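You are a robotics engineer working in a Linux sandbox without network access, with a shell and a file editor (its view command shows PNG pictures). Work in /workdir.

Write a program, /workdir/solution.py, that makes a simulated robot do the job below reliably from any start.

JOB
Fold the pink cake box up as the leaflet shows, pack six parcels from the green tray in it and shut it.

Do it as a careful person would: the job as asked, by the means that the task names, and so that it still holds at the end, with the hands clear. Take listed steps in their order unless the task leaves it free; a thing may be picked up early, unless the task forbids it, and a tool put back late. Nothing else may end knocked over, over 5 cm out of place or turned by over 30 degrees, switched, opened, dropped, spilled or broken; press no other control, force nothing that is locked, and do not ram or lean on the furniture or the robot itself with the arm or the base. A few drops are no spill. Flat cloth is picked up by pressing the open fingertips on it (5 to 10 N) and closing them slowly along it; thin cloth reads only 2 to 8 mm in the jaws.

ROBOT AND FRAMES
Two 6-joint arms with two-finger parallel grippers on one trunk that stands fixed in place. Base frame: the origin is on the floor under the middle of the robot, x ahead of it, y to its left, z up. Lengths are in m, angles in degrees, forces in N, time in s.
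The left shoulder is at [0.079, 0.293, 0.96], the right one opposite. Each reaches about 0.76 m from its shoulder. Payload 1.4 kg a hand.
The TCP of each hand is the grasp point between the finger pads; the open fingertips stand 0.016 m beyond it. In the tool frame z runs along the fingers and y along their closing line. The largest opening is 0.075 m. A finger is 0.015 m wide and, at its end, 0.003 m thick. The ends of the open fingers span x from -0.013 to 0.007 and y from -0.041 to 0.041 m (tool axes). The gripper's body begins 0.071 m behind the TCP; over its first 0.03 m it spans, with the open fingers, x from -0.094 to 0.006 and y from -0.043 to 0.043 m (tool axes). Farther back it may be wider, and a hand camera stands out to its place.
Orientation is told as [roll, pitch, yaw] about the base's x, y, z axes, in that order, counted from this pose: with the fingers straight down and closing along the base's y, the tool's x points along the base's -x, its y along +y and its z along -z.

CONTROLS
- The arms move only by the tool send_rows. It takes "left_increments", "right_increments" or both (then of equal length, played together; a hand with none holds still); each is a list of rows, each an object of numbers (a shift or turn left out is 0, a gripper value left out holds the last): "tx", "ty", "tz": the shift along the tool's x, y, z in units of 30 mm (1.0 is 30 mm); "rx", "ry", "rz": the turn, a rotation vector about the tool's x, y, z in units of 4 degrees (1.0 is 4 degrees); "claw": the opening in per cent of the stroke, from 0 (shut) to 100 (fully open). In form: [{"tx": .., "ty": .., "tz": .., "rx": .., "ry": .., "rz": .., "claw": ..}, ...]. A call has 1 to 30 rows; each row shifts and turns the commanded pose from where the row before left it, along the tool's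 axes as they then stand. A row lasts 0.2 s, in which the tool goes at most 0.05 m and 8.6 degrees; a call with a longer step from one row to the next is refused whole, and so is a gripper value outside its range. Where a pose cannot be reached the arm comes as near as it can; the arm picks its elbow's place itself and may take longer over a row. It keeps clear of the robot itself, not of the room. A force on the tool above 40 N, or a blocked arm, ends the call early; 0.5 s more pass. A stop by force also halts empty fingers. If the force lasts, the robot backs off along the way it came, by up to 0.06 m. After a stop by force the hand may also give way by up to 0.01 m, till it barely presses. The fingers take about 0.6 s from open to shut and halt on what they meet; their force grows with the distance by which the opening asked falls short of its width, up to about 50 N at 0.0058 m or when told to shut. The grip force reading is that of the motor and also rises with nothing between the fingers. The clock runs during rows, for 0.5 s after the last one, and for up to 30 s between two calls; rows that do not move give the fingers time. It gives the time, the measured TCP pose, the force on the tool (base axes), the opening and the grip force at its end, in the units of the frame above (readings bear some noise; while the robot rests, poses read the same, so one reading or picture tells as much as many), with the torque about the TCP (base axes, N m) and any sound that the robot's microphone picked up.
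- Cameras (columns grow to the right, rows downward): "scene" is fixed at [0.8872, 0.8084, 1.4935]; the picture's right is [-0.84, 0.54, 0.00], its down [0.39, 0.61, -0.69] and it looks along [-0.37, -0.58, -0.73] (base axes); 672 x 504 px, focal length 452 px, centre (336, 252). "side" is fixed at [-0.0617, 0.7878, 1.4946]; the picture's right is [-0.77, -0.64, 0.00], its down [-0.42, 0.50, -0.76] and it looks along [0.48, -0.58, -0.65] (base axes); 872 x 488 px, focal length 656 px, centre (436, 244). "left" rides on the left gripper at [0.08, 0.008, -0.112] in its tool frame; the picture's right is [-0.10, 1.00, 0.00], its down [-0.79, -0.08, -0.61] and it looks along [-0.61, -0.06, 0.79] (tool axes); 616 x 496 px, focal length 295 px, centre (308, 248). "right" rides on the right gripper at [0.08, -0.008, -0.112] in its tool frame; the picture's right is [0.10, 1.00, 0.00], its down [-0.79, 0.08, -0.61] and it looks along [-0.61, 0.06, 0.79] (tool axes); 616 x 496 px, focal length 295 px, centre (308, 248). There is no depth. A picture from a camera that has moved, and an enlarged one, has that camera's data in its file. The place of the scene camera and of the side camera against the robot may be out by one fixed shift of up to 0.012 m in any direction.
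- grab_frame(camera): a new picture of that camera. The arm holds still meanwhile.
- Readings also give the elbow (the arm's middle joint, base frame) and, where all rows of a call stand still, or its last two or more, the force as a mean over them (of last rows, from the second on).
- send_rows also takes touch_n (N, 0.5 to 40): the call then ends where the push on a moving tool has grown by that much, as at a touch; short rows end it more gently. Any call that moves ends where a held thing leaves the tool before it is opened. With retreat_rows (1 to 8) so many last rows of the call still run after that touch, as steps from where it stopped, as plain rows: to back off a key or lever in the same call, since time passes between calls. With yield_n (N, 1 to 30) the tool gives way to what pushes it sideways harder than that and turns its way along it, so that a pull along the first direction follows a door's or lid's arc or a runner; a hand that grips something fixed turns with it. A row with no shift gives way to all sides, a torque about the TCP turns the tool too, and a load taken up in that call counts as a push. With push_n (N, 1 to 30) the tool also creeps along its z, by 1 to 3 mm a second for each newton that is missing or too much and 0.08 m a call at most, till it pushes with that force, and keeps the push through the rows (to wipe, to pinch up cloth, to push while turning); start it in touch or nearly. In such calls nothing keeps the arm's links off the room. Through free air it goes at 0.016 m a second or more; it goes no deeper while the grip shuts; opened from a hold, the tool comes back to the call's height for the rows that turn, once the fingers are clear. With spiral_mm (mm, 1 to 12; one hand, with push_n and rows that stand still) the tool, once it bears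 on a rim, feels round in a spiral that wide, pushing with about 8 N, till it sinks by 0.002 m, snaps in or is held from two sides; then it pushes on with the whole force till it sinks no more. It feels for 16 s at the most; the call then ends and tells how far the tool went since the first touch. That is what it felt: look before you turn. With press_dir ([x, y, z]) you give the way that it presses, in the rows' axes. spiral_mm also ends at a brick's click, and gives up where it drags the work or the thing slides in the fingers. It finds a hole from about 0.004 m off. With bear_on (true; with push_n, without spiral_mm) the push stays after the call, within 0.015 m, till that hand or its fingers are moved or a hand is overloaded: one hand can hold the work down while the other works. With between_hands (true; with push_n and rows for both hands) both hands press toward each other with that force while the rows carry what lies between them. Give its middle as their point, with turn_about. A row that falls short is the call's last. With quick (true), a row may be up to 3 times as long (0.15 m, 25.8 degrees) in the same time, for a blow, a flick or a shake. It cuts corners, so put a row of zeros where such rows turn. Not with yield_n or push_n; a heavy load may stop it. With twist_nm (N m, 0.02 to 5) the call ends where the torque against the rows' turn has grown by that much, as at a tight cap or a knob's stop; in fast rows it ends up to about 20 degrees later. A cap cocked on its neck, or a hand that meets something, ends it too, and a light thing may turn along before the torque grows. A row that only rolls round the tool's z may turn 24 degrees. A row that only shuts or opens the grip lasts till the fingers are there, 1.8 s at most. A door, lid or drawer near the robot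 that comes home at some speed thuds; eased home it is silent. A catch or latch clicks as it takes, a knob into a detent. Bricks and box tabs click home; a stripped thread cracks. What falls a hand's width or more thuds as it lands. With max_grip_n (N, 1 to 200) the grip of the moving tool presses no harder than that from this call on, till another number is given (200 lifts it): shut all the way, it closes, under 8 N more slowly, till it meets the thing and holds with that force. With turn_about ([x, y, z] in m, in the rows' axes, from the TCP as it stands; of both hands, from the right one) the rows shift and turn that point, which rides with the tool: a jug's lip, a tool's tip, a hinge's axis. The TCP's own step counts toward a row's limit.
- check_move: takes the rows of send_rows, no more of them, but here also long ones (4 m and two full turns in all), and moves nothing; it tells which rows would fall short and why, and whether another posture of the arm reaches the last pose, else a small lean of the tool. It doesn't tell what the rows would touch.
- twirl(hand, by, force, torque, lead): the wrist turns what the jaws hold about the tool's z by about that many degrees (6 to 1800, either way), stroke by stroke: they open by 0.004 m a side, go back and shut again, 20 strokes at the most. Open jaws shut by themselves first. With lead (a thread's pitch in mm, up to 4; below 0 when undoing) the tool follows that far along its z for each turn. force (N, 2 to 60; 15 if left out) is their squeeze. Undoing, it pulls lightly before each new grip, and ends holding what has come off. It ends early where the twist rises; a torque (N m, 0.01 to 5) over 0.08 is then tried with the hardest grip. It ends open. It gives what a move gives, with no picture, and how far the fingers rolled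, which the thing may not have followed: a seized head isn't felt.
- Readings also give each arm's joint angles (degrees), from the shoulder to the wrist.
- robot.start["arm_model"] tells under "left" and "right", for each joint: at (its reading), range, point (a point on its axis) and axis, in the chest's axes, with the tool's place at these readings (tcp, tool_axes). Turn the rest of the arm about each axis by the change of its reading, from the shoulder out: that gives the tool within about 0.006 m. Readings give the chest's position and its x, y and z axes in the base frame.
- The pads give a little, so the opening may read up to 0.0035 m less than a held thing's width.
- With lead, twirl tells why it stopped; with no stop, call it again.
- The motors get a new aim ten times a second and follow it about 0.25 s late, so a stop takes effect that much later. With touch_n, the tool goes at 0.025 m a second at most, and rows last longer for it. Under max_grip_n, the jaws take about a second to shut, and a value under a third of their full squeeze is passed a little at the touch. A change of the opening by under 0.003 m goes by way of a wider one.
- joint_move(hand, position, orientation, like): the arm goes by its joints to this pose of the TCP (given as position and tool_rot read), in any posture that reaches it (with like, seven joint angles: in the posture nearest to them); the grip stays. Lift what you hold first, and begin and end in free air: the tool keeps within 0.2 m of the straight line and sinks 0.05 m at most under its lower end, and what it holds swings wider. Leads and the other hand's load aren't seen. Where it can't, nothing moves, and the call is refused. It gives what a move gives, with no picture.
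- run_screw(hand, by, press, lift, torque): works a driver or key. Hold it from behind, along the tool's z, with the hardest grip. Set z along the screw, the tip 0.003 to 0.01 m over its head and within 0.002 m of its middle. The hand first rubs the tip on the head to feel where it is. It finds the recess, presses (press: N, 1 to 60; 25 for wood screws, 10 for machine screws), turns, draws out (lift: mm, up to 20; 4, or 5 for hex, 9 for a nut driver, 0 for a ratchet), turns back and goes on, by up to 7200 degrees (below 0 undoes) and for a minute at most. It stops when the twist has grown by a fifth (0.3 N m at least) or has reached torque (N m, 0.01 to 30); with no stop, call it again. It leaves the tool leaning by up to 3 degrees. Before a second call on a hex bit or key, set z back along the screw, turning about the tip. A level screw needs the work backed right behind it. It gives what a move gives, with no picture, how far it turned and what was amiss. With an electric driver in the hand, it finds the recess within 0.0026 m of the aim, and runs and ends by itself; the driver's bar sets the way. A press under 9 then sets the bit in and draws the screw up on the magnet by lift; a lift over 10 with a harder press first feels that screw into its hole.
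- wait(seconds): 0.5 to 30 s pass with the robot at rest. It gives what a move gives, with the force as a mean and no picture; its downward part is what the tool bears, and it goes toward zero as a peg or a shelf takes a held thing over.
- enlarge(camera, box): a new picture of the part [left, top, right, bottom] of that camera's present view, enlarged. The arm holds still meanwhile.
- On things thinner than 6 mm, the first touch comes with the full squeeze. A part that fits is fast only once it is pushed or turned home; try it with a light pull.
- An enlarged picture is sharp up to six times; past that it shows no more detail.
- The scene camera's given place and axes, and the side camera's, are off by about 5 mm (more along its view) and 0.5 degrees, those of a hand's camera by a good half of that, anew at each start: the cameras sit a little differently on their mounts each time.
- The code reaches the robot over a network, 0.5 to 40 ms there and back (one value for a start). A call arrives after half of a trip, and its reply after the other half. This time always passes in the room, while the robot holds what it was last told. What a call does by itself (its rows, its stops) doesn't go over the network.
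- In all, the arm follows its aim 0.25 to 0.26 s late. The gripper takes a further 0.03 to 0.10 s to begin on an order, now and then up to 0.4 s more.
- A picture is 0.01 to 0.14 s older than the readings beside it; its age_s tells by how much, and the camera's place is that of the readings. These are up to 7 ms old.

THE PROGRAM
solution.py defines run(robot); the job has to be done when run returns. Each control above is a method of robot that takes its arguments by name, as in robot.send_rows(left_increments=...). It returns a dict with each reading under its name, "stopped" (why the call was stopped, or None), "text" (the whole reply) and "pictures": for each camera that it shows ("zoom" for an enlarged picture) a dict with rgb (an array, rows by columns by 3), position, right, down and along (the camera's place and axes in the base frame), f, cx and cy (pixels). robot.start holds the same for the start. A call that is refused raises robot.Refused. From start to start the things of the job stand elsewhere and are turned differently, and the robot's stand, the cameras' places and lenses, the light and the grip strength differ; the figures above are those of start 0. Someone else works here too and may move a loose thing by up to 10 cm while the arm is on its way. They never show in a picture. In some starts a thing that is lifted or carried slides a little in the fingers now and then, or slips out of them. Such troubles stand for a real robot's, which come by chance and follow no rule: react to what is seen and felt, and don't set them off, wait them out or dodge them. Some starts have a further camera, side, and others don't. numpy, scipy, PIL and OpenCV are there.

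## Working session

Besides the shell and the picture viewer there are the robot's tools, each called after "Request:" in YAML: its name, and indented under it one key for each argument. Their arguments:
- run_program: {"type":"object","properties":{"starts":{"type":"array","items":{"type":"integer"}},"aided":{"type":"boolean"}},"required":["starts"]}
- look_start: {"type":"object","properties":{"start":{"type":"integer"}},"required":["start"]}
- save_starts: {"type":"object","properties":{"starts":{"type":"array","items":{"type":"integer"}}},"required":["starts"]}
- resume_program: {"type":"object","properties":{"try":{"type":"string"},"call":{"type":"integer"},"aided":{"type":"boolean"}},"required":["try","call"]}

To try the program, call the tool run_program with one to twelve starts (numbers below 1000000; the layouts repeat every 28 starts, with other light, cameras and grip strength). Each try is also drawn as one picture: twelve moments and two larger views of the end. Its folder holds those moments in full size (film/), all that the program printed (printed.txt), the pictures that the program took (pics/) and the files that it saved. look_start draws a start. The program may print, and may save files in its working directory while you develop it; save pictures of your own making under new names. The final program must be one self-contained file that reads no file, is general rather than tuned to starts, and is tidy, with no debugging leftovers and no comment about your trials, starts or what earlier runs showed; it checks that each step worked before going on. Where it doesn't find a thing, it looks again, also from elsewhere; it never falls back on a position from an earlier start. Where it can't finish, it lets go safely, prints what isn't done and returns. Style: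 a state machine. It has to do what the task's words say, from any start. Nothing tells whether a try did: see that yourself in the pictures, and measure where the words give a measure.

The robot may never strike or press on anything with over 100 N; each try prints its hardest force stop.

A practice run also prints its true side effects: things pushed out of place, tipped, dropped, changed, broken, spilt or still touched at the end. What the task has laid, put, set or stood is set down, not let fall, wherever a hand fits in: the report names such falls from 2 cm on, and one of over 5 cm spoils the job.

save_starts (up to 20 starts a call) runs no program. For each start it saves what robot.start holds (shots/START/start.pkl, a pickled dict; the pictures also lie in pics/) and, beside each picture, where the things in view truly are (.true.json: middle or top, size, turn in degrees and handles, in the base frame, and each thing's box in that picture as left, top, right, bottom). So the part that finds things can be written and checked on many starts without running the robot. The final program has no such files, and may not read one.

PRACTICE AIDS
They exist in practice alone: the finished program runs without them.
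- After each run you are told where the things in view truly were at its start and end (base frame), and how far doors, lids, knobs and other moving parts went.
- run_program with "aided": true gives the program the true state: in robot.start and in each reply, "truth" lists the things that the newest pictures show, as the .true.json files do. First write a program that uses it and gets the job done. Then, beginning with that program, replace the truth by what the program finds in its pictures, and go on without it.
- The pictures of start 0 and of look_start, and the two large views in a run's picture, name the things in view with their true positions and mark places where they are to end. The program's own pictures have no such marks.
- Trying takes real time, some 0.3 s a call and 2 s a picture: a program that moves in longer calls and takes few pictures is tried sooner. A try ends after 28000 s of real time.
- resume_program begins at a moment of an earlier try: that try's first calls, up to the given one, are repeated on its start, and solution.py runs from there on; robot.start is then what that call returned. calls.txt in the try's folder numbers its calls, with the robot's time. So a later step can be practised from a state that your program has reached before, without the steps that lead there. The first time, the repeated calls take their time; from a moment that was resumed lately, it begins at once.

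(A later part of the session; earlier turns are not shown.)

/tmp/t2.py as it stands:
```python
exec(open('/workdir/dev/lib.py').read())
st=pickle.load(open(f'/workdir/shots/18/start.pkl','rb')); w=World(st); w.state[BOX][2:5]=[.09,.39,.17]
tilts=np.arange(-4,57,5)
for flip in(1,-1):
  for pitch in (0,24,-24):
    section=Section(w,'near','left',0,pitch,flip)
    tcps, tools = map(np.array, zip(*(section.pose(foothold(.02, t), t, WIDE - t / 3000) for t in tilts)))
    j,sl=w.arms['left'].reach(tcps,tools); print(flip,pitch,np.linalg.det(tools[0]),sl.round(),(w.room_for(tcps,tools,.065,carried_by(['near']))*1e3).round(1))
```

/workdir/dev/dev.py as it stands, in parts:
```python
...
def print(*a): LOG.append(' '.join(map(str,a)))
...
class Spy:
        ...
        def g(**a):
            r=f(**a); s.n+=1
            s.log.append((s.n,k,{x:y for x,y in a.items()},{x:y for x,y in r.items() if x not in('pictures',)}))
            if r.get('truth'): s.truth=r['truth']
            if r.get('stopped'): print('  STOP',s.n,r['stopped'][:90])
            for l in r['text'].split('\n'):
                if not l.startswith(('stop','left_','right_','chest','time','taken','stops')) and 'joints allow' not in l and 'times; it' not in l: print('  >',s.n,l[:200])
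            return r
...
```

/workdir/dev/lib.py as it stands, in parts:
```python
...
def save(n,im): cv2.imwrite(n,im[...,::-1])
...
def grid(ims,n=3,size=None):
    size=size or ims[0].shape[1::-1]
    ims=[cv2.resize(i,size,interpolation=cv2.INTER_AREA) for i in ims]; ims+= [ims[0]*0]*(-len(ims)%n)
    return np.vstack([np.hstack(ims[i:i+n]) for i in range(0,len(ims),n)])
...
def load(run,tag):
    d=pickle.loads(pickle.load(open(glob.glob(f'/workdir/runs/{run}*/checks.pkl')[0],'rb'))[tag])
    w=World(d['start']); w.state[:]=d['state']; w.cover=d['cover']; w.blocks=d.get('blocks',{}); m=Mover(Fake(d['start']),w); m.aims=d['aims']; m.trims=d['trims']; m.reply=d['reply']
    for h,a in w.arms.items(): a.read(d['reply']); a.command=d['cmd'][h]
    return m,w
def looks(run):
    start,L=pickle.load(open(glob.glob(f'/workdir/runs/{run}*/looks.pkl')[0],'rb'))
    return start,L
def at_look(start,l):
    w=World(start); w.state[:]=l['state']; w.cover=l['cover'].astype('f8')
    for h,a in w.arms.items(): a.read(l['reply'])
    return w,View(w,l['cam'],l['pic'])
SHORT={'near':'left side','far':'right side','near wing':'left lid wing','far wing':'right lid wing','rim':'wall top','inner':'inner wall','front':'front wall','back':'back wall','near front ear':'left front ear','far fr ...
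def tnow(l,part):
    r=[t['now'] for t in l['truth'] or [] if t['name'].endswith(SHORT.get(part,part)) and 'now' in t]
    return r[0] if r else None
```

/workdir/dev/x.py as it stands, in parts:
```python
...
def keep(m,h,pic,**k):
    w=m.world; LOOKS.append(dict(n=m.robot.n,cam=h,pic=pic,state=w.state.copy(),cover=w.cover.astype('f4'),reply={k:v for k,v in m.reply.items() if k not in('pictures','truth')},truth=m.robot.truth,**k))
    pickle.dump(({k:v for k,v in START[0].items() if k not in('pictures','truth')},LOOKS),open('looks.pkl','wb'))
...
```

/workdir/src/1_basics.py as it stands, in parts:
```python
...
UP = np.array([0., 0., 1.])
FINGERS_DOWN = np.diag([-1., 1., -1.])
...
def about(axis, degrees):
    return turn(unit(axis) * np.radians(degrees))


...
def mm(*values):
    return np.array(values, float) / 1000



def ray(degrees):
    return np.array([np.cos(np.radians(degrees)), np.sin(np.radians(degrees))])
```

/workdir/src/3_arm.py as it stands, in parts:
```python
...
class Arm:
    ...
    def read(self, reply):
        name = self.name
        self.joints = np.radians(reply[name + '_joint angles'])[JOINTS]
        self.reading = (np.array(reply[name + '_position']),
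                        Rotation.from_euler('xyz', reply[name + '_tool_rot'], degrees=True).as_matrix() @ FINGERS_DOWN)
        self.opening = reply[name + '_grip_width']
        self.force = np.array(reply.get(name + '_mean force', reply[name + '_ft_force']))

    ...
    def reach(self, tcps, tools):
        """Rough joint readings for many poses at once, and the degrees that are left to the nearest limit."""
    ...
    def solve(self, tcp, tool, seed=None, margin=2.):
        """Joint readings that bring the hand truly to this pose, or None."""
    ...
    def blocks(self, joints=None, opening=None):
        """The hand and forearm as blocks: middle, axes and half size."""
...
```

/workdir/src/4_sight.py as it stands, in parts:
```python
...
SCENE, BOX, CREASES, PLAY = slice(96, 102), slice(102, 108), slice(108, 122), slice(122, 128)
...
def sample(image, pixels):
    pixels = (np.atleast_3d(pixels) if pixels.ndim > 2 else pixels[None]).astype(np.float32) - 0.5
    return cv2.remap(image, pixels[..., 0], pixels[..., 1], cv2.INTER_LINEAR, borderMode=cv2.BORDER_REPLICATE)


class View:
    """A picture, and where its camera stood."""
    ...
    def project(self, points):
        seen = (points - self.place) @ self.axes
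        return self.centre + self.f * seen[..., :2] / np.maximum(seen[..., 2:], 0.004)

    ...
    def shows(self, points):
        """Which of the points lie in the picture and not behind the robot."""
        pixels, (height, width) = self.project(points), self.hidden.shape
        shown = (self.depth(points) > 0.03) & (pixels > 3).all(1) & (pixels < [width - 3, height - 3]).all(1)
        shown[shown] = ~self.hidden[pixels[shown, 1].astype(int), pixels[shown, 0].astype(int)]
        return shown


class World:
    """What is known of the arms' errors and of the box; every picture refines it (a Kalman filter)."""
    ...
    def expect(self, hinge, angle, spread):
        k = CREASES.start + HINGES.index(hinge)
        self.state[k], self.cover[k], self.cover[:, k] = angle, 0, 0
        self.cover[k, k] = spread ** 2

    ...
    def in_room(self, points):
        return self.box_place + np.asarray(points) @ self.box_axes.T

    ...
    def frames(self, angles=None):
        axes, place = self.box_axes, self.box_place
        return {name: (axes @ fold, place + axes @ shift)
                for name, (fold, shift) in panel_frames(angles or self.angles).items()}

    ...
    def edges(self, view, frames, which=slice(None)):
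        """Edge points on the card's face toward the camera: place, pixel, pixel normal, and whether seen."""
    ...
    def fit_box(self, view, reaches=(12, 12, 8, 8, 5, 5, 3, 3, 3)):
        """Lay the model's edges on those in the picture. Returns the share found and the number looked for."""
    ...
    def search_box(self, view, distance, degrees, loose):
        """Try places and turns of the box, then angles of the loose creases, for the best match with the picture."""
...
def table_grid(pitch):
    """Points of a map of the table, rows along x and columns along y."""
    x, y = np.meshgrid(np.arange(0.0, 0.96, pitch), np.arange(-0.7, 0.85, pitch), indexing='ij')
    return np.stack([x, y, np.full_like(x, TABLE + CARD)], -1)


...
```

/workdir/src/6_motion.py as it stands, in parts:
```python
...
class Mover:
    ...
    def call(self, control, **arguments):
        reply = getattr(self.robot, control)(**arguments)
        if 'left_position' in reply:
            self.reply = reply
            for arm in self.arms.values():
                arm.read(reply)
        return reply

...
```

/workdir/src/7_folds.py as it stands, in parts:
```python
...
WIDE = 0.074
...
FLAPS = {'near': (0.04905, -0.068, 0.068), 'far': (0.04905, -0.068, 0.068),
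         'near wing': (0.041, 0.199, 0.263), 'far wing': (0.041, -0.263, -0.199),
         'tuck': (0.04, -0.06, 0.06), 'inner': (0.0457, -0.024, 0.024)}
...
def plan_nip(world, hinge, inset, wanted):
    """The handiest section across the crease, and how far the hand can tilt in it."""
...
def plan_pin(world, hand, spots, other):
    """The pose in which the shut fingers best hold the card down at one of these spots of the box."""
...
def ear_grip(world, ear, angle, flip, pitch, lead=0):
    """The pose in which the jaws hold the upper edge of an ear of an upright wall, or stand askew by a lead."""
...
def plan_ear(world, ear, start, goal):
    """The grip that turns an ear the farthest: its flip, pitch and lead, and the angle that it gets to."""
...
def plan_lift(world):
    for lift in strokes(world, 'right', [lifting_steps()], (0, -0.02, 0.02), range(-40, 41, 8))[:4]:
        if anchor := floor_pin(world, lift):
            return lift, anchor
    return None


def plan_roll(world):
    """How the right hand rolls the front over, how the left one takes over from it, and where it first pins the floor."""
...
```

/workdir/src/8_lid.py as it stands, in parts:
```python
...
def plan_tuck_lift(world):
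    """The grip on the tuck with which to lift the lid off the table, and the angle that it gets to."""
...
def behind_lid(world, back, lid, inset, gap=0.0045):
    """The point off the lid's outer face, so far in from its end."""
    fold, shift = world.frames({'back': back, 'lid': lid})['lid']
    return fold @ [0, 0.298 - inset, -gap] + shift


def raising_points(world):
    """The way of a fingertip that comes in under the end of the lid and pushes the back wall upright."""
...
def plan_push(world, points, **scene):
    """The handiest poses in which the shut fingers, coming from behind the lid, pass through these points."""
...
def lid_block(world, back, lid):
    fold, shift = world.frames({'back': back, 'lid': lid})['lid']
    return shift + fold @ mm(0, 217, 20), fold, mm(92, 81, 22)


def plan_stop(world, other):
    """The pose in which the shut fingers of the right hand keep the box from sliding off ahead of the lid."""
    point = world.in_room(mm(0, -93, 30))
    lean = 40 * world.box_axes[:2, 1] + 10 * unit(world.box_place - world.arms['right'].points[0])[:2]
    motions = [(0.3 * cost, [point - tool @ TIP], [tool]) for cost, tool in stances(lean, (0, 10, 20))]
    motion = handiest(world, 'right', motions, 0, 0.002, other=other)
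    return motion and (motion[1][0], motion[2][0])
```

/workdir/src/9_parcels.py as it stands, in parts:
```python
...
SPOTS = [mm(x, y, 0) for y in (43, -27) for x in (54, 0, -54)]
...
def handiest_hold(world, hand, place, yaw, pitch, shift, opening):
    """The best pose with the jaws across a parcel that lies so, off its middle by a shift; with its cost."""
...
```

Request:
resume_program:
  try: "058_start18"
  call: 455
  aided: true

```text
start 18: the program ran to its end; ended at 1189 s after 143 calls; force stops 0; side effects: none; picture: runs/068_start18/film.png
truly, at the start (base frame, m): pink cake box middle [0.433, 0.112, 0.721], turned 5.0 degrees; parcel middle [0.474, -0.32, 0.733], turned 89.0 degrees; pink cake box inside top [0.433, 0.114, 0.723], turned 5.0 degrees; parcel middle [0.481, -0.227, 0.733], turned 82.0 degrees; parcel middle [0.396, -0.315, 0.733], turned 84.0 degrees; parcel middle [0.403, -0.221, 0.733], turned 91.0 degrees; parcel middle [0.318, -0.309, 0.733], turned 88.0 degrees; parcel middle [0.325, -0.215, 0.733], turned 83.0 degrees; pink cake box left front ear middle [0.324, -0.01, 0.721], turned to -0.0 degrees (shut 90.0, open 0.0); pink cake box left side middle [0.315, 0.102, 0.721], turned to 0.0 degrees (shut 90.0, open 0.0); pink cake box front wall middle [0.443, 0.001, 0.721], turned to -0.0 degrees (shut 90.0, open 0.0); pink cake box wall top middle [0.445, -0.026, 0.721], turned to -0.0 degrees (shut 90.0, open 0.0); pink cake box inner wall middle [0.448, -0.054, 0.721], turned to -0.0 degrees (shut 90.0, open 0.0); pink cake box left back ear middle [0.305, 0.212, 0.721], turned to 0.0 degrees (shut 90.0, open 0.0); green tray middle [0.399, -0.268, 0.726], turned 86.0 degrees; pink cake box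 back wall middle [0.424, 0.223, 0.721], turned to -0.0 degrees (shut 90.0, open 0.0)
truly, at the end (base frame, m): pink cake box middle [0.429, 0.156, 0.721], turned 1.0 degrees; parcel middle [0.375, 0.19, 0.732], turned 92.0 degrees; parcel middle [0.488, 0.121, 0.732], turned -90.0 degrees; parcel middle [0.377, 0.119, 0.732], turned -90.0 degrees; parcel middle [0.48, -0.227, 0.733], turned 82.0 degrees; pink cake box wall top middle [0.43, 0.072, 0.771], turned to 83.5 degrees (shut 90.0, open 0.0); pink cake box front wall middle [0.43, 0.069, 0.746], turned to 89.5 degrees (shut 90.0, open 0.0); pink cake box inner wall middle [0.43, 0.076, 0.747], turned to 95.6 degrees (shut 90.0, open 0.0); pink cake box lid flap middle [0.43, 0.081, 0.744], turned to 85.0 degrees (shut 90.0, open 0.0); pink cake box right front ear middle [0.495, 0.073, 0.746], turned to 89.6 degrees (shut 90.0, open 0.0); pink cake box left front ear middle [0.365, 0.071, 0.746], turned to 89.6 degrees (shut 90.0, open 0.0); pink cake box lid middle [0.429, 0.163, 0.767], turned to 94.7 degrees (shut 90.0, open 0.0); pink cake box back wall middle [0.428, 0.243, 0.746], turned to 87.6 degrees (shut 90.0, open 0.0); pink cake box left lid wing middle [0.338, 0.159, 0.748], turned to 88.2 degrees (shut 90.0, open 0.0); pink cake box left back ear middle [0.361, 0.238, 0.746], turned to 89.6 degrees (shut 90.0, open 0.0); pink cake box left side middle [0.334, 0.154, 0.746], turned to 89.7 degrees (shut 90.0, open 0.0)
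truly, parts that move: pink cake box left front ear turns from 90 (shut) to 0 (open) degrees: -0 at the start, -0 to 89.6 on the way, 89.6 at the end; pink cake box left side turns from 90 (shut) to 0 (open) degrees: 0 at the start, 0 to 89.7 on the way, 89.7 at the end; pink cake box front wall turns from 90 (shut) to 0 (open) degrees: -0 at the start, -0 to 89.5 on the way, 89.5 at the end; pink cake box wall top turns from 90 (shut) to 0 (open) degrees: -0 at the start, -0 to 83.5 on the way, 83.5 at the end; pink cake box inner wall turns from 90 (shut) to 0 (open) degrees: -0 at the start, -0 to 95.6 on the way, 95.6 at the end; pink cake box left back ear turns from 90 (shut) to 0 (open) degrees: 0 at the start, 0 to 90 on the way, 89.6 at the end; pink cake box back wall turns from 90 (shut) to 0 (open) degrees: -0 at the start, -0.2 to 90.5 on the way, 87.6 at the end; pink cake box lid turns from 90 (shut) to 0 (open) degrees: 0 at the start, 0 to 94.7 on the way, 94.7 at the end
```

```bash
cd /workdir && ./p | sed 's/iw=95.6//; s/wt=83.5//; s/lfe=89.6//; s/, 0.72[0-9]\]//'
```

```text
/workdir/runs/068_start18
nip tuck s -30 p 0 f 1 inset 29 t 36
   459 l touch A [-29.1   0.4] [44.8 -2.3] t -2 F [-1. 15.] w 0.0739 0.0 = None
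   460 l shut A [-28.2  -0.6] [37.  -3.2] t -2 F [ 3. 24.] w 0.0653 12.4 = None
   461 l 36/56 A [-27.3   0.3] [15.4 31.9] t 36 F [ 2. 21.] w 0.0531 6.2 = None
465 fit 0.48 233 [419.9 163.2] 1.3 [([0.426, 0.161], 1.0)] {'tuck': (31.1, None)}
nip tuck s 0 p 0 f 1 inset 35 t 26
   468 l touch A [-35.2   0.4] [38.4  0.9] t 0 F [ 1. 14.] w 0.0736 0.1 = None
   469 l shut A [-36.4  -0.8] [32.9 -0.6] t 0 F [ 3. 23.] w 0.0693 7.8 = None
   470 l 13/64 A [-37.   -1.4] [24.8 12.6] t 13 F [ 1. 26.] w 0.0634 8.0 = None
   471 l 26/53 A [-33.7  -0.5] [12.6 22.5] t 26 F [-1. 25.] w 0.0518 7.0 = None
   472 l held A [-32.   -0.7] [ 8.8 19.4] t 26 F [-1. 23.] w 0.0455 0.1 = None
476 fit 0.69 156 [421.2 158.5] 1.2 [([0.426, 0.161], 1.0)] {'tuck': (34.1, None)}
nip tuck s 0 p 0 f 1 inset 36 t 26
   479 l touch A [-35.6   0.2] [38.   0.6] t 0 F [ 1. 14.] w 0.0736 0.0 = None
   480 l shut A [-35.9  -1.2] [19.8 -2.6] t -1 F [ 2. 24.] w 0.0558 1.9 = None
   481 l 13/50 A [-37.6  -1.2] [3.4 7.5] t 12 F [ 1. 28.] w 0.0419 0.1 = None
   482 l 26/37 A [-37.   -1.1] [-10.   11.3] t 25 F [-1. 28.] w 0.0297 0.1 = None
   483 l held A [-36.7  -0.9] [-10.1  11.6] t 25 F [-0. 25.] w 0.0294 0.1 = None
487 fit 0.69 143 [421.9 159.1] 1.2 [([0.426, 0.162], 1.0)] {'tuck': (67.6, None)}
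(-35, 0, 1) 46 [ 0.   -0.03  0.02] [ 0.25  0.32 -0.92]
lf=74.7    rs=90.8 ls=88.9 llw=88.2 rbe=88.1 | [([0.426, 0.162, 1.0, 0)]
lf=108.7    llw=88.2 rs=90.8 ls=88.9 rbe=88.1 | [([0.426, 0.162, 1.0, 0)]
lf=66.1    rs=90.8 ls=88.9 l=15.1 llw=88.2 rbe=88.1 | [([0.427, 0.163, 0.0, 0)]
lf=67.4    rs=90.8 ls=88.9 l=2.7 llw=88.2 rbe=88.1 | [([0.427, 0.163, 1.0, 0)]
  lf=67.4  rs=90.8 ls=88.9 rbe=88.1 lbe=88.5 llw=88.2 | [([0.427, 0.163, 1.0, 0)]
[[-0.98, -0.04, -0.18], [0.04, 0.9, -0.43], [0.18, -0.43, -0.88]]
lf=69.8   l=5.1  rs=90.7 ls=88.9 llw=88.2 rlw=86.5 | [([0.427, 0.163, 1.0, 0)]
lf=69.8   l=12.4  rs=90.7 ls=88.9 rlw=86.5 llw=88.2 | [([0.427, 0.163, 1.0, 0)]
lf=69.8   l=14.1  rs=90.7 ls=88.9 llw=88.2 rlw=86.5 | [([0.427, 0.163, 1.0, 0)]
lf=69.8   l=13.7  rs=90.7 ls=88.9 llw=88.2 rlw=86.5 | [([0.427, 0.163, 1.0, 0)]
lf=69.8   l=13.8  rs=90.7 ls=88.9 llw=88.2 rlw=86.5 | [([0.427, 0.163, 1.0, 0)]
lf=69.8   l=3.1  rs=90.7 ls=88.9 llw=88.2 rlw=86.5 | [([0.427, 0.163, 1.0, 0)]
   512 r grip tip [ -29.3 -377.3    6.8] err [ 1.9 -0.5 -1.1] [-0.7 -0.  -0.3] F [-1.6 -0.2  1. ] w 0.0356 19.6
   518 r put tip [ 2.3 50.5 15.5] err [0.3 0.6 2.2] [0.  0.6 0.5] F [0.  0.1 0.9] w 0.0356 19.9
   524 r grip tip [-108.8 -386.6    8.5] err [2.4 0.4 0.6] [-0.8  0.  -0.1] F [-0.5 -0.6  1.1] w 0.0356 20.2
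   530 r put tip [-54.5  29.9   9.9] err [-0.4 -1.9  3.7] [-0.1  0.4  0.2] F [-3.2 -2.7  2.3] w 0.0356 20.0
   537 r grip tip [  38.9 -484.1    8. ] err [ 1.4  0.  -0.7] [0.4 0.1 0.3] F [-1.5 -0.2  1.5] w 0.0353 20.9
   544 r put tip [ 54.6 -19.   10.3] err [-0.4  0.  -0. ] [-0.5  0.1 -0.3] F [0.2 0.5 1.4] w 0.0353 20.6
   550 r grip tip [ -40.3 -469.8    7.9] err [-0.5 -0.3 -0.7] [-0.8  0.3 -0.1] F [-0.1  0.1  0.8] w 0.0356 19.5
   555 r put tip [ -0.5 -18.8   7.8] err [-0.3  0.1  1. ] [-0.2  0.5  0.2] F [-1.1 -1.6  3.6] w 0.0356 20.2
   562 r grip tip [-117.3 -468.6    6.5] err [ 1.  -0.2 -1.5] [0.2 0.3 0.2] F [-1.   0.7  6.1] w 0.0356 19.5
   568 r put tip [-55.5 -23.4   8.8] err [-1.6 -3.   2.8] [-0.6 -0.1 -0.3] F [-0.5 -1.4  4.6] w 0.0356 19.3
CHECK packed 571
[[-0.93 -0.18 -0.32]
 [-0.36  0.66  0.66]
 [ 0.09  0.73 -0.67]]
  lf=69.8 l=14.1  llw=88.2 rlw=86.5 ls=88.9 rs=90.4 | [([0.429, 0.155, 1.0, 0)]
  l=34.2 lf=69.8  llw=88.2 rlw=86.5 ls=88.9 rs=90.4 | [([0.429, 0.155, 1.0, 0)]
 l=53.3   llw=88.2 lf=69.8 rlw=88.4 bw=90.5 lbe=90.0 | [([0.429, 0.155, 1.0, 0)]
l=61.0 lf=69.8  llw=88.2 bw=90.5  rlw=88.4 lbe=90.0 rbe=90.0 | [([0.429, 0.155, 1.0, 0)]
   580 l  tip [-4.4 26.4 86.8] err [-2.5 -3.6  5.4] [-1.6  0.2 -0.4] F [-0.4 -0.6  4.3] w 0.0 38.3
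581 64 l=61.0 lf=69.8  llw=88.2 bw=90.5  rlw=88.4 lbe=90.0 rbe=90.0 | [([0.429, 0.155, 1.0, 0)]
CHECK ajar 581
(35, 45, 55, 62) l=61.1 lf=69.8  llw=88.2 bw=90.5  rlw=88.4 lbe=90.0  | [([0.429, 0.155, 1.0, 0)]
   582 r  tip [ -1.6 -83.8 106.1] err [-1.  -0.1 -0. ] [0.2 0.5 0.6] F [-3.  -2.   0.3] w 0.0 39.9
(70, 78) l=61.3 lf=77.4   llw=88.2 bw=90.5 rlw=88.4 lbe=90.0  | [([0.429, 0.155, 1.0, 0)]
   583 r  tip [ -2.  -78.5  99.9] err [-1.4 -0.8  0.1] [-0.1  0.4  0.6] F [-2.5 -3.1  2.5] w 0.0 40.0
(85, 92) lf=89.5 l=61.4   llw=88.2 bw=90.4  lbe=89.9 rlw=88.4 | [([0.429, 0.155, 1.0, 0)]
   584 r  tip [ -2.3 -72.1  95.3] err [-1.8 -1.9 -1.5] [-0.5  0.5  0.2] F [-1.8 -3.4  2.1] w 0.0 40.4
(96, 96) lf=92.4 l=61.6   llw=88.2 bw=90.3  lbe=89.8 rlw=88.4 | [([0.429, 0.155, 1.0, 0)]
   585 r  tip [ -2.  -70.7  94.6] err [-1.7 -3.  -1.8] [-0.6  0.5  0.2] F [-3.5 -4.2  1.2] w 0.0 40.7
586 pushed lf=92.4 l=61.6   llw=88.2 bw=90.3  lbe=89.8 rlw=88.4 | [([0.429, 0.155, 1.0, 0)]
lf=92.6 l=68.6   bw=88.2 llw=88.2  lbe=89.6 rlw=88.4 | [([0.429, 0.155, 1.0, 0)]
   587 r  tip [ -1.9 -72.5  80.7] err [-1.8 -2.1 -1.8] [-1.   0.8  0. ] F [ 0.2 -1.3  1.7] w 0.0 40.3
   587 l  tip [-4.7 24.2 79.9] err [-1.9 -3.8  6.3] [-1.5 -0.  -0.8] F [0.4 0.8 4.9] w 0.0 38.2
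lf=93.9 l=74.9    bw=87.3 llw=88.2 lbe=89.6 rlw=88.4 | [([0.429, 0.156, 1.0, 0)]
   588 r  tip [ -1.7 -73.6  65.7] err [-1.8 -1.9 -2.7] [-1.3  0.9 -0.3] F [-0.1 -1.2  0.8] w 0.0 40.2
   588 l  tip [-4.8 22.3 73.9] err [-1.9 -3.3  6.9] [-1.3 -0.2 -1.1] F [-0.1  0.8  3.9] w 0.0 38.8
lf=93.5  l=79.0   bw=87.6 llw=88.2 lbe=89.6 ls=88.9 | [([0.429, 0.156, 1.0, 0)]
   589 r  tip [ -1.5 -74.8  55.5] err [-1.7 -2.8 -3.4] [-1.4  0.9 -0.4] F [-0.9 -1.1  1.5] w 0.0 39.7
   589 l  tip [-4.8 20.6 69.1] err [-2.  -3.7  6.6] [-1.2 -0.3 -1.1] F [-0.5  1.8  5.4] w 0.0 38.1
590 in lf=93.5  l=79.0 fw=89.4   bw=87.6 llw=88.2 lbe=89.6 | [([0.429, 0.156, 1.0, 0)]
l=79.4 bw=87.7  lf=93.1 llw=88.2 lbe=89.6 fw=89.4 ls=88.9 rlw=88.3 | [([0.429, 0.156, 1.0, 0)]
l=93.3 bw=87.5  lbe=89.6 llw=88.2 ls=89.3 rbe=89.5 fw=89.4  | [([0.429, 0.156, 1.0, 0)]
   592 l  tip [-4.9 20.3 53.1] err [ 0.8 -5.3  6.6] [-1.9 -0.6 -1.4] F [ 0.8 -0.3  4.2] w 0.0 38.7
   593 l  tip [-5.3 21.4 50.4] err [  6.1 -10.5  12.4] [-3.9 -2.2 -1.4] F [-0.5 -0.3  7.1] w 0.0 38.3
l=94.7 bw=87.6 lbe=89.6  llw=88.2 ls=89.7 rbe=89.5 fw=89.5 rlw=88.0 | [([0.429, 0.156, 1.0, 0)]
597 off  fw=89.5  lf=85.0 rfe=89.6  l=94.7 bw=87.6 llw=88.2 | [([0.429, 0.156, 1.0, 0)]
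 fw=89.5  lf=85.0 rfe=89.6  l=94.7 bw=87.6 llw=88.2 | [([0.429, 0.156, 1.0, 0)]
```

```bash
cd /workdir && cp -r src bak/src_0635
cat dev/lib.py dev/t2.py; cat > dev/maps.py <<'E'
import sys,pickle,json; sys.path.insert(0,'/workdir/dev')
from lib import *
S=load_src() if 'load_src' in globals() else None
E
ls shots/0 shots/0/pics
```

```text
import glob,pickle,sys,time
for _f in sorted(glob.glob('/workdir/src/*.py')): exec(compile(open(_f).read(),_f,'exec'))
np.set_printoptions(suppress=True,linewidth=200,precision=2)
def save(n,im): cv2.imwrite(n,im[...,::-1])
def overlay(w,v):
    im=v.rgb.copy(); _,px,_,seen=w.edges(v,w.frames())
    for u in px[seen]: cv2.circle(im,(int(u[0]),int(u[1])),1,(0,0,255),-1)
    cs,_=cv2.findContours(v.hidden.astype('u1'),cv2.RETR_LIST,cv2.CHAIN_APPROX_SIMPLE); cv2.drawContours(im,cs,-1,(0,255,0),1)
    return im
def grid(ims,n=3,size=None):
    size=size or ims[0].shape[1::-1]
    ims=[cv2.resize(i,size,interpolation=cv2.INTER_AREA) for i in ims]; ims+= [ims[0]*0]*(-len(ims)%n)
    return np.vstack([np.hstack(ims[i:i+n]) for i in range(0,len(ims),n)])
class Fake:
    def __init__(s,start): s.start=start
def load(run,tag):
    d=pickle.loads(pickle.load(open(glob.glob(f'/workdir/runs/{run}*/checks.pkl')[0],'rb'))[tag])
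    w=World(d['start']); w.state[:]=d['state']; w.cover=d['cover']; w.blocks=d.get('blocks',{}); m=Mover(Fake(d['start']),w); m.aims=d['aims']; m.trims=d['trims']; m.reply=d['reply']
    for h,a in w.arms.items(): a.read(d['reply']); a.command=d['cmd'][h]
    return m,w
def looks(run):
    start,L=pickle.load(open(glob.glob(f'/workdir/runs/{run}*/looks.pkl')[0],'rb'))
    return start,L
def at_look(start,l):
    w=World(start); w.state[:]=l['state']; w.cover=l['cover'].astype('f8')
    for h,a in w.arms.items(): a.read(l['reply'])
    return w,View(w,l['cam'],l['pic'])
SHORT={'near':'left side','far':'right side','near wing':'left lid wing','far wing':'right lid wing','rim':'wall top','inner':'inner wall','front':'front wall','back':'back wall','near front ear':'left front ear','far front ear':'right front ear','near back ear':'left back ear','far back ear':'right back ear','lid':'box lid','tuck':'tuck'}
def tnow(l,part):
    r=[t['now'] for t in l['truth'] or [] if t['name'].endswith(SHORT.get(part,part)) and 'now' in t]
    return r[0] if r else None
exec(open('/workdir/dev/lib.py').read())
import os
SHORT['tuck']='lid flap'
C=[]
for r in sorted(glob.glob('runs/*/looks.pkl')):
    r=r.split('/')[1][:3]; st,L=looks(r)
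    for l in L:
        for h in l.get('loose') or {}:
            t=tnow(l,h)
            if t is not None: C.append((r,st,l,h,t))
print(len(C))
seen=set()
for r,st,l,h,t in C:
    if (h,round(t)) in seen: continue
    seen.add((h,round(t)))
    w,v=at_look(st,l); w.search_box(v,.02,4,{h:(0,120)}); a=w.angles[h]; f=w.fit_box(v,(8,5,5,3,3,3))
    sec=Section(w,h,'left',0,0,1) if h in FLAPS else None
    print(r,l['n'],h,t,'search',a,'fit %.1f'%w.angles[h],'%.2f %d'%f,sec and 'u %.0f'%((v.place-sec.origin)@sec.out*1e3),'<<<<' if abs(w.angles[h]-t)>4 else '')
shots/0:
pics
start.pkl

shots/0/pics:
000_left.json
000_left.png
000_left.true.json
000_right.json
000_right.png
000_right.true.json
000_scene.json
000_scene.png
000_scene.true.json
000_side.json
000_side.png
000_side.true.json
```

```bash
cd /workdir && cat >> dev/lib.py <<'E'
import json
def start(k): return pickle.load(open(f'/workdir/shots/{k}/start.pkl','rb'))
def truth(k):
    T=[]
    for f in sorted(glob.glob(f'/workdir/shots/{k}/pics/*.true.json')):
        d=json.load(open(f))
        for t in (d if isinstance(d,list) else d.get('things')):
            if not any(t['name']==u['name'] and t.get('centre')==u.get('centre') for u in T): T.append(t)
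    return T
def thing(k,name): return [t for t in truth(k) if t['name']==name]
E
cat > dev/maps.py <<'E'
exec(open('/workdir/dev/lib.py').read())
ims=[]
for k in range(28):
    st=start(k); w=World(st); v=View(w,'scene',st['pictures']['scene']); g=table_grid(.005)
    im=sample(v.rgb,v.project(g)); im[~v.shows(g.reshape(-1,3)).reshape(g.shape[:2])]//=4
    im=im[::-1,::-1].copy()
    for x in (.3,.6): im[int((.96-x)/.005),::4]=(255,0,0)
    for y in (-.4,0,.4): im[::4,int((.85-y)/.005)]=(255,0,0)
    cv2.putText(im,str(k),(3,16),0,.6,(255,255,0),2); ims.append(im)
    print(k,np.round(st['pictures']['scene']['position'],2),end='; ')
save('pics/maps.png',grid(ims,5))
E
python3 dev/maps.py
```

```text
0 [0.89 0.81 1.49]; 1 [1.01 0.86 1.75]; 2 [-0.01 -0.18  1.6 ]; 3 [0.16 0.88 1.3 ]; 4 [0.36 1.04 1.56]; 5 [ 0.17 -0.77  1.94]; 6 [0.59 0.8  1.5 ]; 7 [-0.05 -0.52  1.58]; 8 [0.18 0.99 1.78]; 9 [ 0.05 -0.49  1.67]; 10 [ 0.35 -0.74  1.49]; 11 [0.9  1.01 2.17]; 12 [0.87 0.42 1.62]; 13 [0.17 1.12 1.61]; 14 [-0.17 -0.25  1.39]; 15 [0.82 0.58 1.55]; 16 [0.29 0.82 1.47]; 17 [0.15 0.83 1.84]; 18 [0.36 0.82 1.32]; 19 [0.19 0.58 1.55]; 20 [0.74 0.97 1.72]; 21 [0.02 0.78 1.4 ]; 22 [0.24 1.14 1.63]; 23 [0.29 0.93 1.35]; 24 [0.32 0.76 1.49]; 25 [0.06 0.75 1.59]; 26 [-0.13  0.79  1.43]; 27 [0.31 0.73 1.57]; 
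```

View /workdir/pics/maps.png

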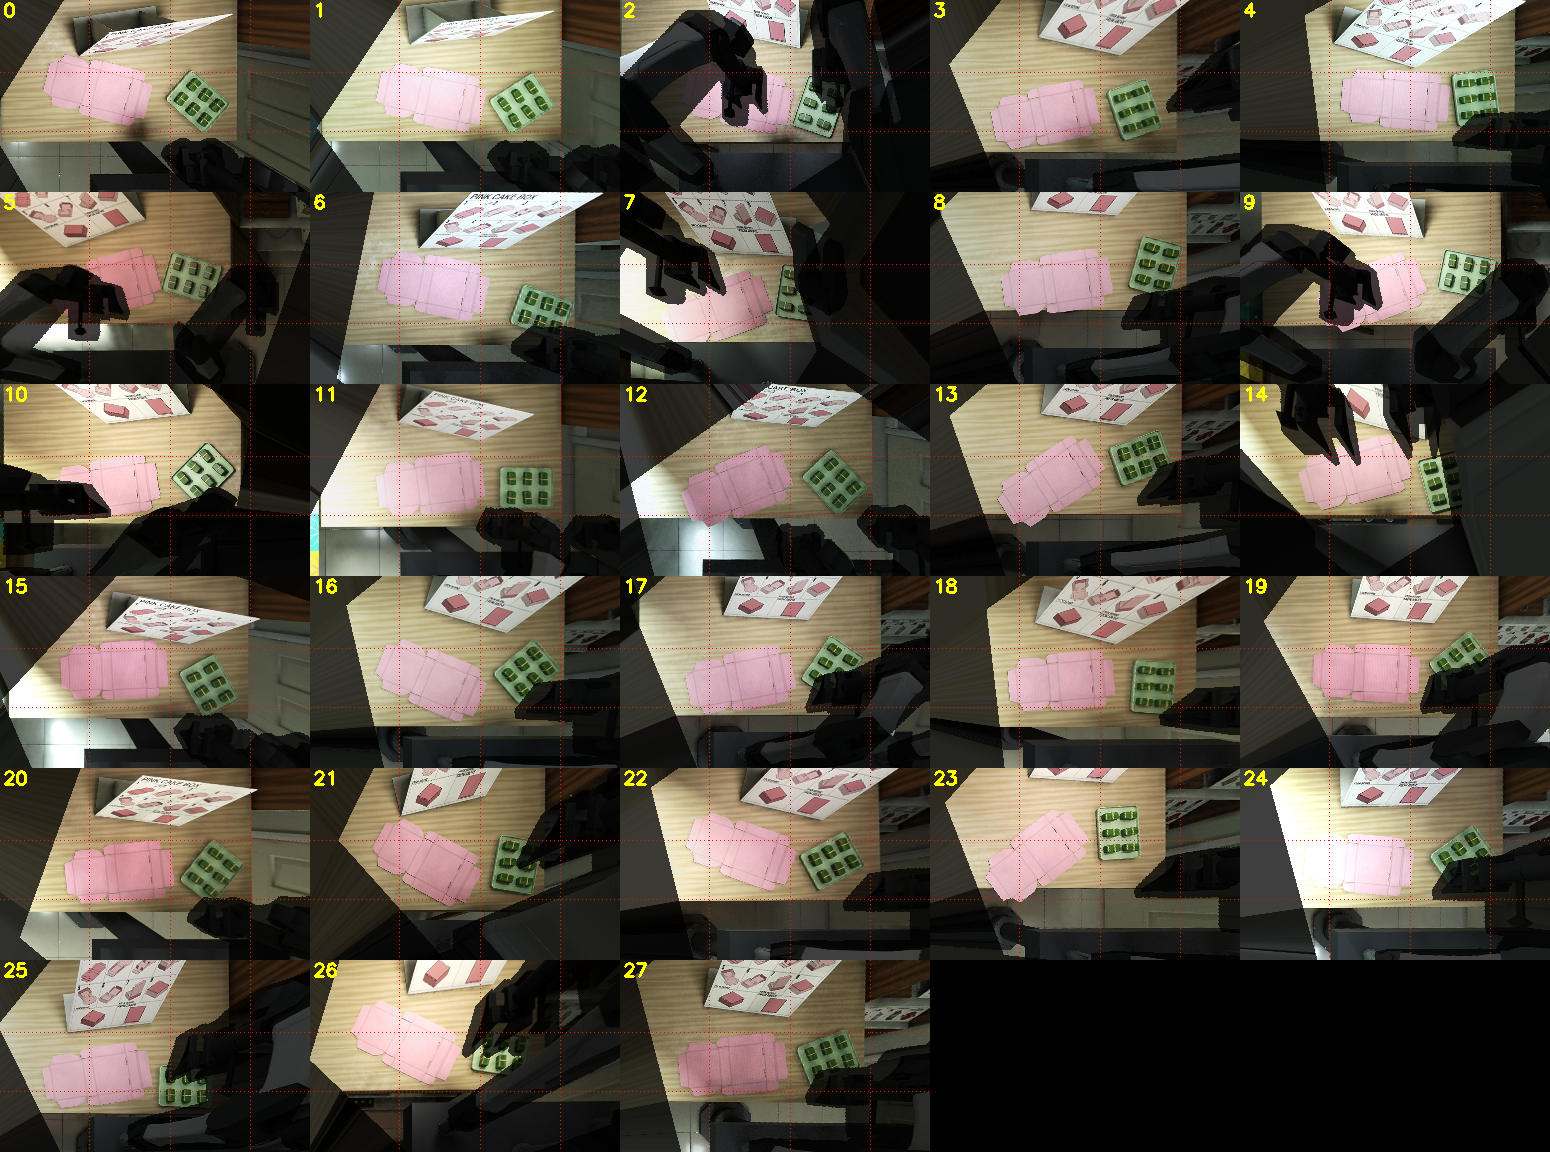

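```bash
cd /workdir && cat > dev/feas.py <<'E'
import os; os.environ['OMP_NUM_THREADS']=os.environ['OPENBLAS_NUM_THREADS']='1'
exec(open('/workdir/dev/lib.py').read())
cv2.setNumThreads(1)
st=start(18)
def fresh(x,y,yaw):
    w=World(st); w.state[BOX][2:5]=[np.radians(yaw),x,y]
    for h,s in (('left',1),('right',-1)):
        a=w.arms[h]; a.joints=a.solve(np.array([0.28,s*0.42,0.93]),about(UP,s*25)@FINGERS_DOWN)
    return w
def nipq(w,h):
    r=[]
    for a,t in ((0,36),(25,52),(50,40)):
        w.expect(h,a,1); L=FLAPS[h][0]
        try: c,most=plan_nip(w,h,min(.9*L,WIDE-.005-L*ray(a)[0]),t); r.append('%d/%d'%(most,c.pitch))
        except Trouble: r.append('--')
        if h=='inner': break
    return ','.join(r[1:2] or r)
def feas(x,y,yaw):
    w=fresh(x,y,yaw); o=[]; a=w.arms['left']
    for h in ('near','far'): o.append(nipq(w,h)); w.expect(h,89,1)
    e=[]
    for ear in ('near front ear','far front ear','far back ear','near back ear'):
        p=plan_ear(w,ear,-12,157)
        if p:
            flip,pitch,lead,end=p; out=[ear_grip(w,ear,t,flip,pitch) for t in np.linspace(-12+lead,end,7)]
            an=plan_pin(w,'right',[mm(q,-165,0) for q in (-62,0,62)],[b for pose in out for b in a.blocks(a.reach(*pose)[0],.03)])
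            e.append('%d%s'%(end,'' if an else '!'))
        else: e.append('---')
        w.expect(ear,89,1)
    o.append(' '.join(e)); o.append('in '+nipq(w,'inner')); w.expect('inner',14,1)
    p=plan_lift(w); o.append('L%d'%p[0].slack if p else 'L--'); w.expect('front',50,1)
    p=plan_roll(w); o.append('R%d/%d'%(p[0].slack,p[1].slack) if p else 'R--')
    for h,t in (('front',90),('rim',85),('inner',95)): w.expect(h,t,1)
    for h in ('near wing','far wing','tuck'): o.append(nipq(w,h)); w.expect(h,90 if h!='tuck' else 66,1)
    p=plan_tuck_lift(w); o.append('T%d'%p[1] if p else 'T--'); w.expect('back',20,1)
    pts=raising_points(w)+[behind_lid(w,90,t,np.interp(t,[12,30,60],[.03,.04,.095])) for t in (18,24,30,35,40,45,50,55,60,64,64,75,90)]
    P=plan_push(w,pts); o.append('P' if P else 'p--')
    if P: o.append('S' if plan_stop(w,[lid_block(w,90,t) for t in (30,45,60)]+[b for p in P[-13::4] for b in a.blocks(a.reach(*p)[0],0)]) else 's--')
    w.expect('back',41,1); w.expect('lid',3,1)
    o.append(''.join('+' if any(handiest_hold(w,'right',w.in_room(s),yaw+90,p,0,.044) for p in range(-24,49,12)) else '.' for s in SPOTS))
    return '%.2f %.2f %3d | '%(x,y,yaw)+' | '.join(o)
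if __name__=='__main__':
    from multiprocessing import Pool
    with Pool(2) as p:
        for r in p.starmap(feas,eval(sys.argv[1]),1): print(r)
E
time python3 dev/feas.py "[(x,y,a) for y in (.06,.16,.26,.34) for x in (.38,.42,.46) for a in (-25,0,20)]"
```

```text
0.38 0.06 -25 | 36/0 | 52/0 | 157 157 157 157 | in 36/24 | L23 | R29/47 | 36/0 | 52/0 | 52/0 | T46 | P | S | ++++++
0.38 0.06   0 | 52/24 | 52/0 | 157 61 157 157 | in 36/24 | L50 | R46/46 | 46/0 | 52/0 | 52/0 | T46 | P | S | ++++++
0.38 0.06  20 | 52/12 | 52/0 | 133! 73 151 97 | in 36/24 | L24 | R35/22 | 52/0 | 52/12 | 52/0 | T46 | P | S | ++++++
0.42 0.06 -25 | 31/0 | -- | 157 --- 157 157 | in 36/24 | L33 | R39/56 | 31/0 | -- | 52/0 | T46 | P | S | ++++++
0.42 0.06   0 | 41/24 | 52/-12 | 157 --- 157 157 | in 36/24 | L44 | R40/49 | 41/0 | 52/0 | 52/0 | T46 | P | S | ++++++
0.42 0.06  20 | 52/24 | 52/0 | 133! --- 157 157 | in -- | L18 | R32/18 | 52/0 | 52/0 | 52/0 | T46 | P | S | ++++++
0.46 0.06 -25 | 26/0 | -- | 157 --- --- 157 | in 36/24 | L43 | R50/55 | 31/-24 | -- | 52/0 | T46 | P | S | ++++++
0.46 0.06   0 | 36/24 | 52/-12 | 157 --- 157 157 | in 36/24 | L37 | R22/44 | 36/0 | 52/0 | 52/0 | T46 | P | S | ++++++
0.46 0.06  20 | 52/24 | 52/-24 | 133! --- 157 157 | in -- | L23 | R-- | 52/0 | 52/0 | 52/0 | T46 | P | S | ++++++
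0.38 0.16 -25 | 41/0 | 52/0 | 157 157 157 157 | in 36/24 | L35 | R33/35 | 41/-24 | 52/0 | 52/0 | T46 | P | S | ...+++
0.38 0.16   0 | 52/12 | 52/0 | 157 157 157 157 | in 36/24 | L50 | R48/32 | 46/0 | 52/0 | 52/0 | T46 | P | S | .+.+++
0.38 0.16  20 | 52/12 | 52/0 | 157! 73 157 157 | in 36/24 | L27 | R44/35 | 52/0 | 52/12 | 52/0 | T46 | P | S | ++.+++
0.42 0.16 -25 | 36/0 | 52/0 | 157 157 157 157 | in 36/24 | L43 | R16/26 | 36/-24 | 52/0 | 52/0 | T46 | P | S | ...+++
0.42 0.16   0 | 46/12 | 52/0 | 157 157 157 157 | in 36/24 | L37 | R28/42 | 41/0 | 52/0 | 52/0 | T46 | P | S | .+.+++
0.42 0.16  20 | 52/24 | 52/0 | 157! 61 157 157 | in 36/24 | L28 | R50/26 | 52/0 | 52/0 | 52/0 | T46 | P | S | .+.+++
0.46 0.16 -25 | 31/0 | -- | 157 157 --- 157 | in 36/24 | L51 | R54/54 | 31/-24 | -- | 52/-24 | T46 | p-- | ...+++
0.46 0.16   0 | 36/0 | 52/0 | 157! --- 157 157 | in 36/24 | L26 | R48/30 | 36/0 | 52/0 | 52/0 | T46 | P | S | ...+++
0.46 0.16  20 | 46/24 | 52/-12 | 157! --- 157 157 | in 36/24 | L29 | R46/19 | 46/0 | 52/0 | 52/0 | T46 | P | S | ....+.
0.38 0.26 -25 | 52/0 | 52/0 | 157 157 157 157 | in 36/24 | L37 | R43/24 | 46/-24 | 52/12 | 52/0 | T46 | P | S | ...+++
0.38 0.26   0 | 46/0 | 52/0 | 157 157 157 157 | in 36/24 | L22 | R33/43 | 46/-12 | 52/0 | 52/0 | T46 | P | S | ....++
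0.38 0.26  20 | 52/12 | 52/0 | 157! 157 157 157 | in 36/24 | L26 | R56/41 | 52/0 | 52/0 | 52/0 | T46 | P | S | ....+.
0.42 0.26 -25 | 46/0 | 52/0 | 157 157 157 157 | in 36/24 | L32 | R19/25 | 41/-24 | 52/24 | 52/-24 | T-- | p-- | ....++
0.42 0.26   0 | 41/0 | 52/0 | 157! 157 157 157 | in 36/24 | L17 | R41/36 | 41/-12 | 52/0 | 52/0 | T46 | P | S | ......
0.42 0.26  20 | 52/12 | 52/0 | 157! 157 157 157 | in 36/24 | L29 | R57/33 | 46/0 | 52/0 | 52/0 | T46 | P | S | ......
0.46 0.26 -25 | 41/-12 | 52/0 | 157 157 49 157 | in 36/24 | L20 | R42/44 | 31/-24 | -- | 52/-24 | T-- | p-- | ......
0.46 0.26   0 | 36/0 | 52/0 | 157! 157 157 157 | in 36/24 | L23 | R49/27 | 36/-12 | 52/0 | 52/0 | T46 | P | S | ......
0.46 0.26  20 | 46/12 | 52/0 | 157! 49 157 157 | in 36/24 | L31 | R55/22 | 41/0 | 52/0 | 52/0 | T46 | P | S | ......
0.38 0.34 -25 | 52/0 | 52/0 | 157 157 157 157 | in 36/24 | L-- | R38/20 | 52/-24 | 52/24 | 52/-24 | T-- | p-- | ......
0.38 0.34   0 | 46/0 | 52/0 | 157! 157 157 157 | in 36/24 | L20 | R47/36 | 46/-24 | 52/0 | 52/0 | T46 | P | S | ......
0.38 0.34  20 | 52/0 | 52/0 | 157! 157 157 157 | in 36/24 | L21 | R54/43 | 52/-12 | 52/0 | 52/0 | T46 | P | S | ......
0.42 0.34 -25 | 52/0 | 52/0 | 157 157 157 157 | in 36/24 | L-- | R19/20 | 41/-24 | 52/24 | -- | T-- | p-- | ......
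0.42 0.34   0 | 41/0 | 52/0 | 157! 157 157 157 | in 36/24 | L23 | R50/30 | 41/-24 | 52/24 | 52/0 | T46 | P | S | ......
0.42 0.34  20 | 41/0 | 52/0 | 157! 157 157 157 | in 36/24 | L22 | R43/35 | 46/-12 | 52/0 | 52/0 | T46 | P | S | ......
0.46 0.34 -25 | 46/-24 | 52/0 | 157 157 49 157 | in 36/24 | L-- | R26/22 | 31/-24 | -- | -- | T-- | p-- | ......
0.46 0.34   0 | 36/0 | 52/0 | 157! 157 157 157 | in 36/24 | L-- | R46/21 | 36/-24 | 46/12 | 52/0 | T46 | P | S | ......
0.46 0.34  20 | 36/0 | 52/0 | 157! 157 157 157 | in 36/24 | L-- | R27/24 | 36/0 | 52/0 | 52/0 | T46 | P | S | ......
real	4m26.636s
user	8m43.047s
sys	0m4.942s
```

```bash
cd /workdir
time python3 dev/t2.py
```

```text
47
038 218 rim 3.5 search 18.0 fit 15.9 0.57 151 None <<<<
039 243 inner 91.3 search 90.0 fit 89.5 0.61 206 u -99 
049 205 inner 7.8 search 12.0 fit 15.2 0.68 214 u -165 <<<<
050 149 far 87.7 search 84.0 fit 85.0 0.61 199 u -85 
050 168 far 88.8 search 86.0 fit 86.5 0.64 185 u -82 
050 187 far 90.6 search 86.0 fit 88.5 0.64 198 u -85 
050 206 near 85.8 search 82.0 fit 85.5 0.65 191 u -104 
050 225 near 87.7 search 84.0 fit 87.0 0.65 182 u -105 
051 307 inner 0.2 search 62.0 fit 62.0 0.18 222 u -172 <<<<
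052 309 inner 10.4 search 14.0 fit 16.9 0.50 215 u -162 <<<<
055 322 inner 13.3 search 12.0 fit 15.1 0.72 220 u -158 
058 384 near wing 27.0 search 24.0 fit 25.9 0.96 123 u -157 
058 396 near wing 64.4 search 58.0 fit 62.7 0.76 118 u -48 
058 409 near wing 78.9 search 74.0 fit 77.4 0.85 149 u -107 
058 421 near wing 88.4 search 84.0 fit 84.1 0.77 149 u -109 <<<<
058 431 far wing 26.2 search 22.0 fit 25.9 0.75 154 u -156 
058 442 far wing 77.0 search 72.0 fit 75.3 0.70 103 u -25 
058 455 far wing 86.6 search 84.0 fit 85.2 0.67 155 u -92 
058 465 tuck 28.1 search 36.0 fit 35.0 0.46 233 u -151 <<<<
058 476 tuck 87.1 search 82.0 fit 86.0 0.70 113 u -23 
058 488 tuck 94.1 search 88.0 fit 91.8 0.74 193 u -86 
064 385 near wing 15.5 search 12.0 fit 14.6 0.95 122 u -161 
064 398 near wing 30.9 search 6.0 fit 6.0 0.77 129 u -36 <<<<
064 407 far wing 26.6 search 20.0 fit 24.1 0.73 164 u -148 
064 419 far wing 75.3 search 52.0 fit 51.4 0.29 99 u -8 <<<<
064 429 tuck 14.4 search 16.0 fit 17.2 0.61 242 u -162 
064 440 tuck 64.5 search 58.0 fit 59.6 0.66 116 u -22 <<<<
064 452 tuck 93.3 search 88.0 fit 90.3 0.66 181 u -89 
068 476 tuck 47.4 search 32.0 fit 33.3 0.66 156 u -19 <<<<
068 487 tuck 74.7 search 66.0 fit 67.5 0.66 143 u -24 <<<<
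real	0m3.686s
user	0m6.471s
sys	0m0.166s
```

```bash
cd /workdir && cat > dev/t4.py <<'E'
exec(open('/workdir/dev/lib.py').read())
SHORT['tuck']='lid flap'
ims=[]
for r,n,h in (('068',476,'tuck'),('064',398,'near wing'),('058',465,'tuck'),('058',421,'near wing'),('050',187,'far'),('049',205,'inner')):
    st,L=looks(r); l=[l for l in L if l['n']==n][0]; w,v=at_look(st,l); t=tnow(l,h)
    w.search_box(v,.02,4,{h:(t,t)}); w.expect(h,t,.05); w.fit_box(v,(8,5,5,3,3,3))
    im=cv2.resize(v.rgb,None,fx=2,fy=2,interpolation=cv2.INTER_CUBIC); _,px,_,seen=w.edges(v,w.frames())
    for u in px[seen][::2]: cv2.circle(im,(int(2*u[0]),int(2*u[1])),2,(0,0,255),-1)
    ims.append(im[:800])
save('pics/a.png',grid(ims,2,(770,500)))
E
python3 dev/t4.py
```

```text
(no output)
```

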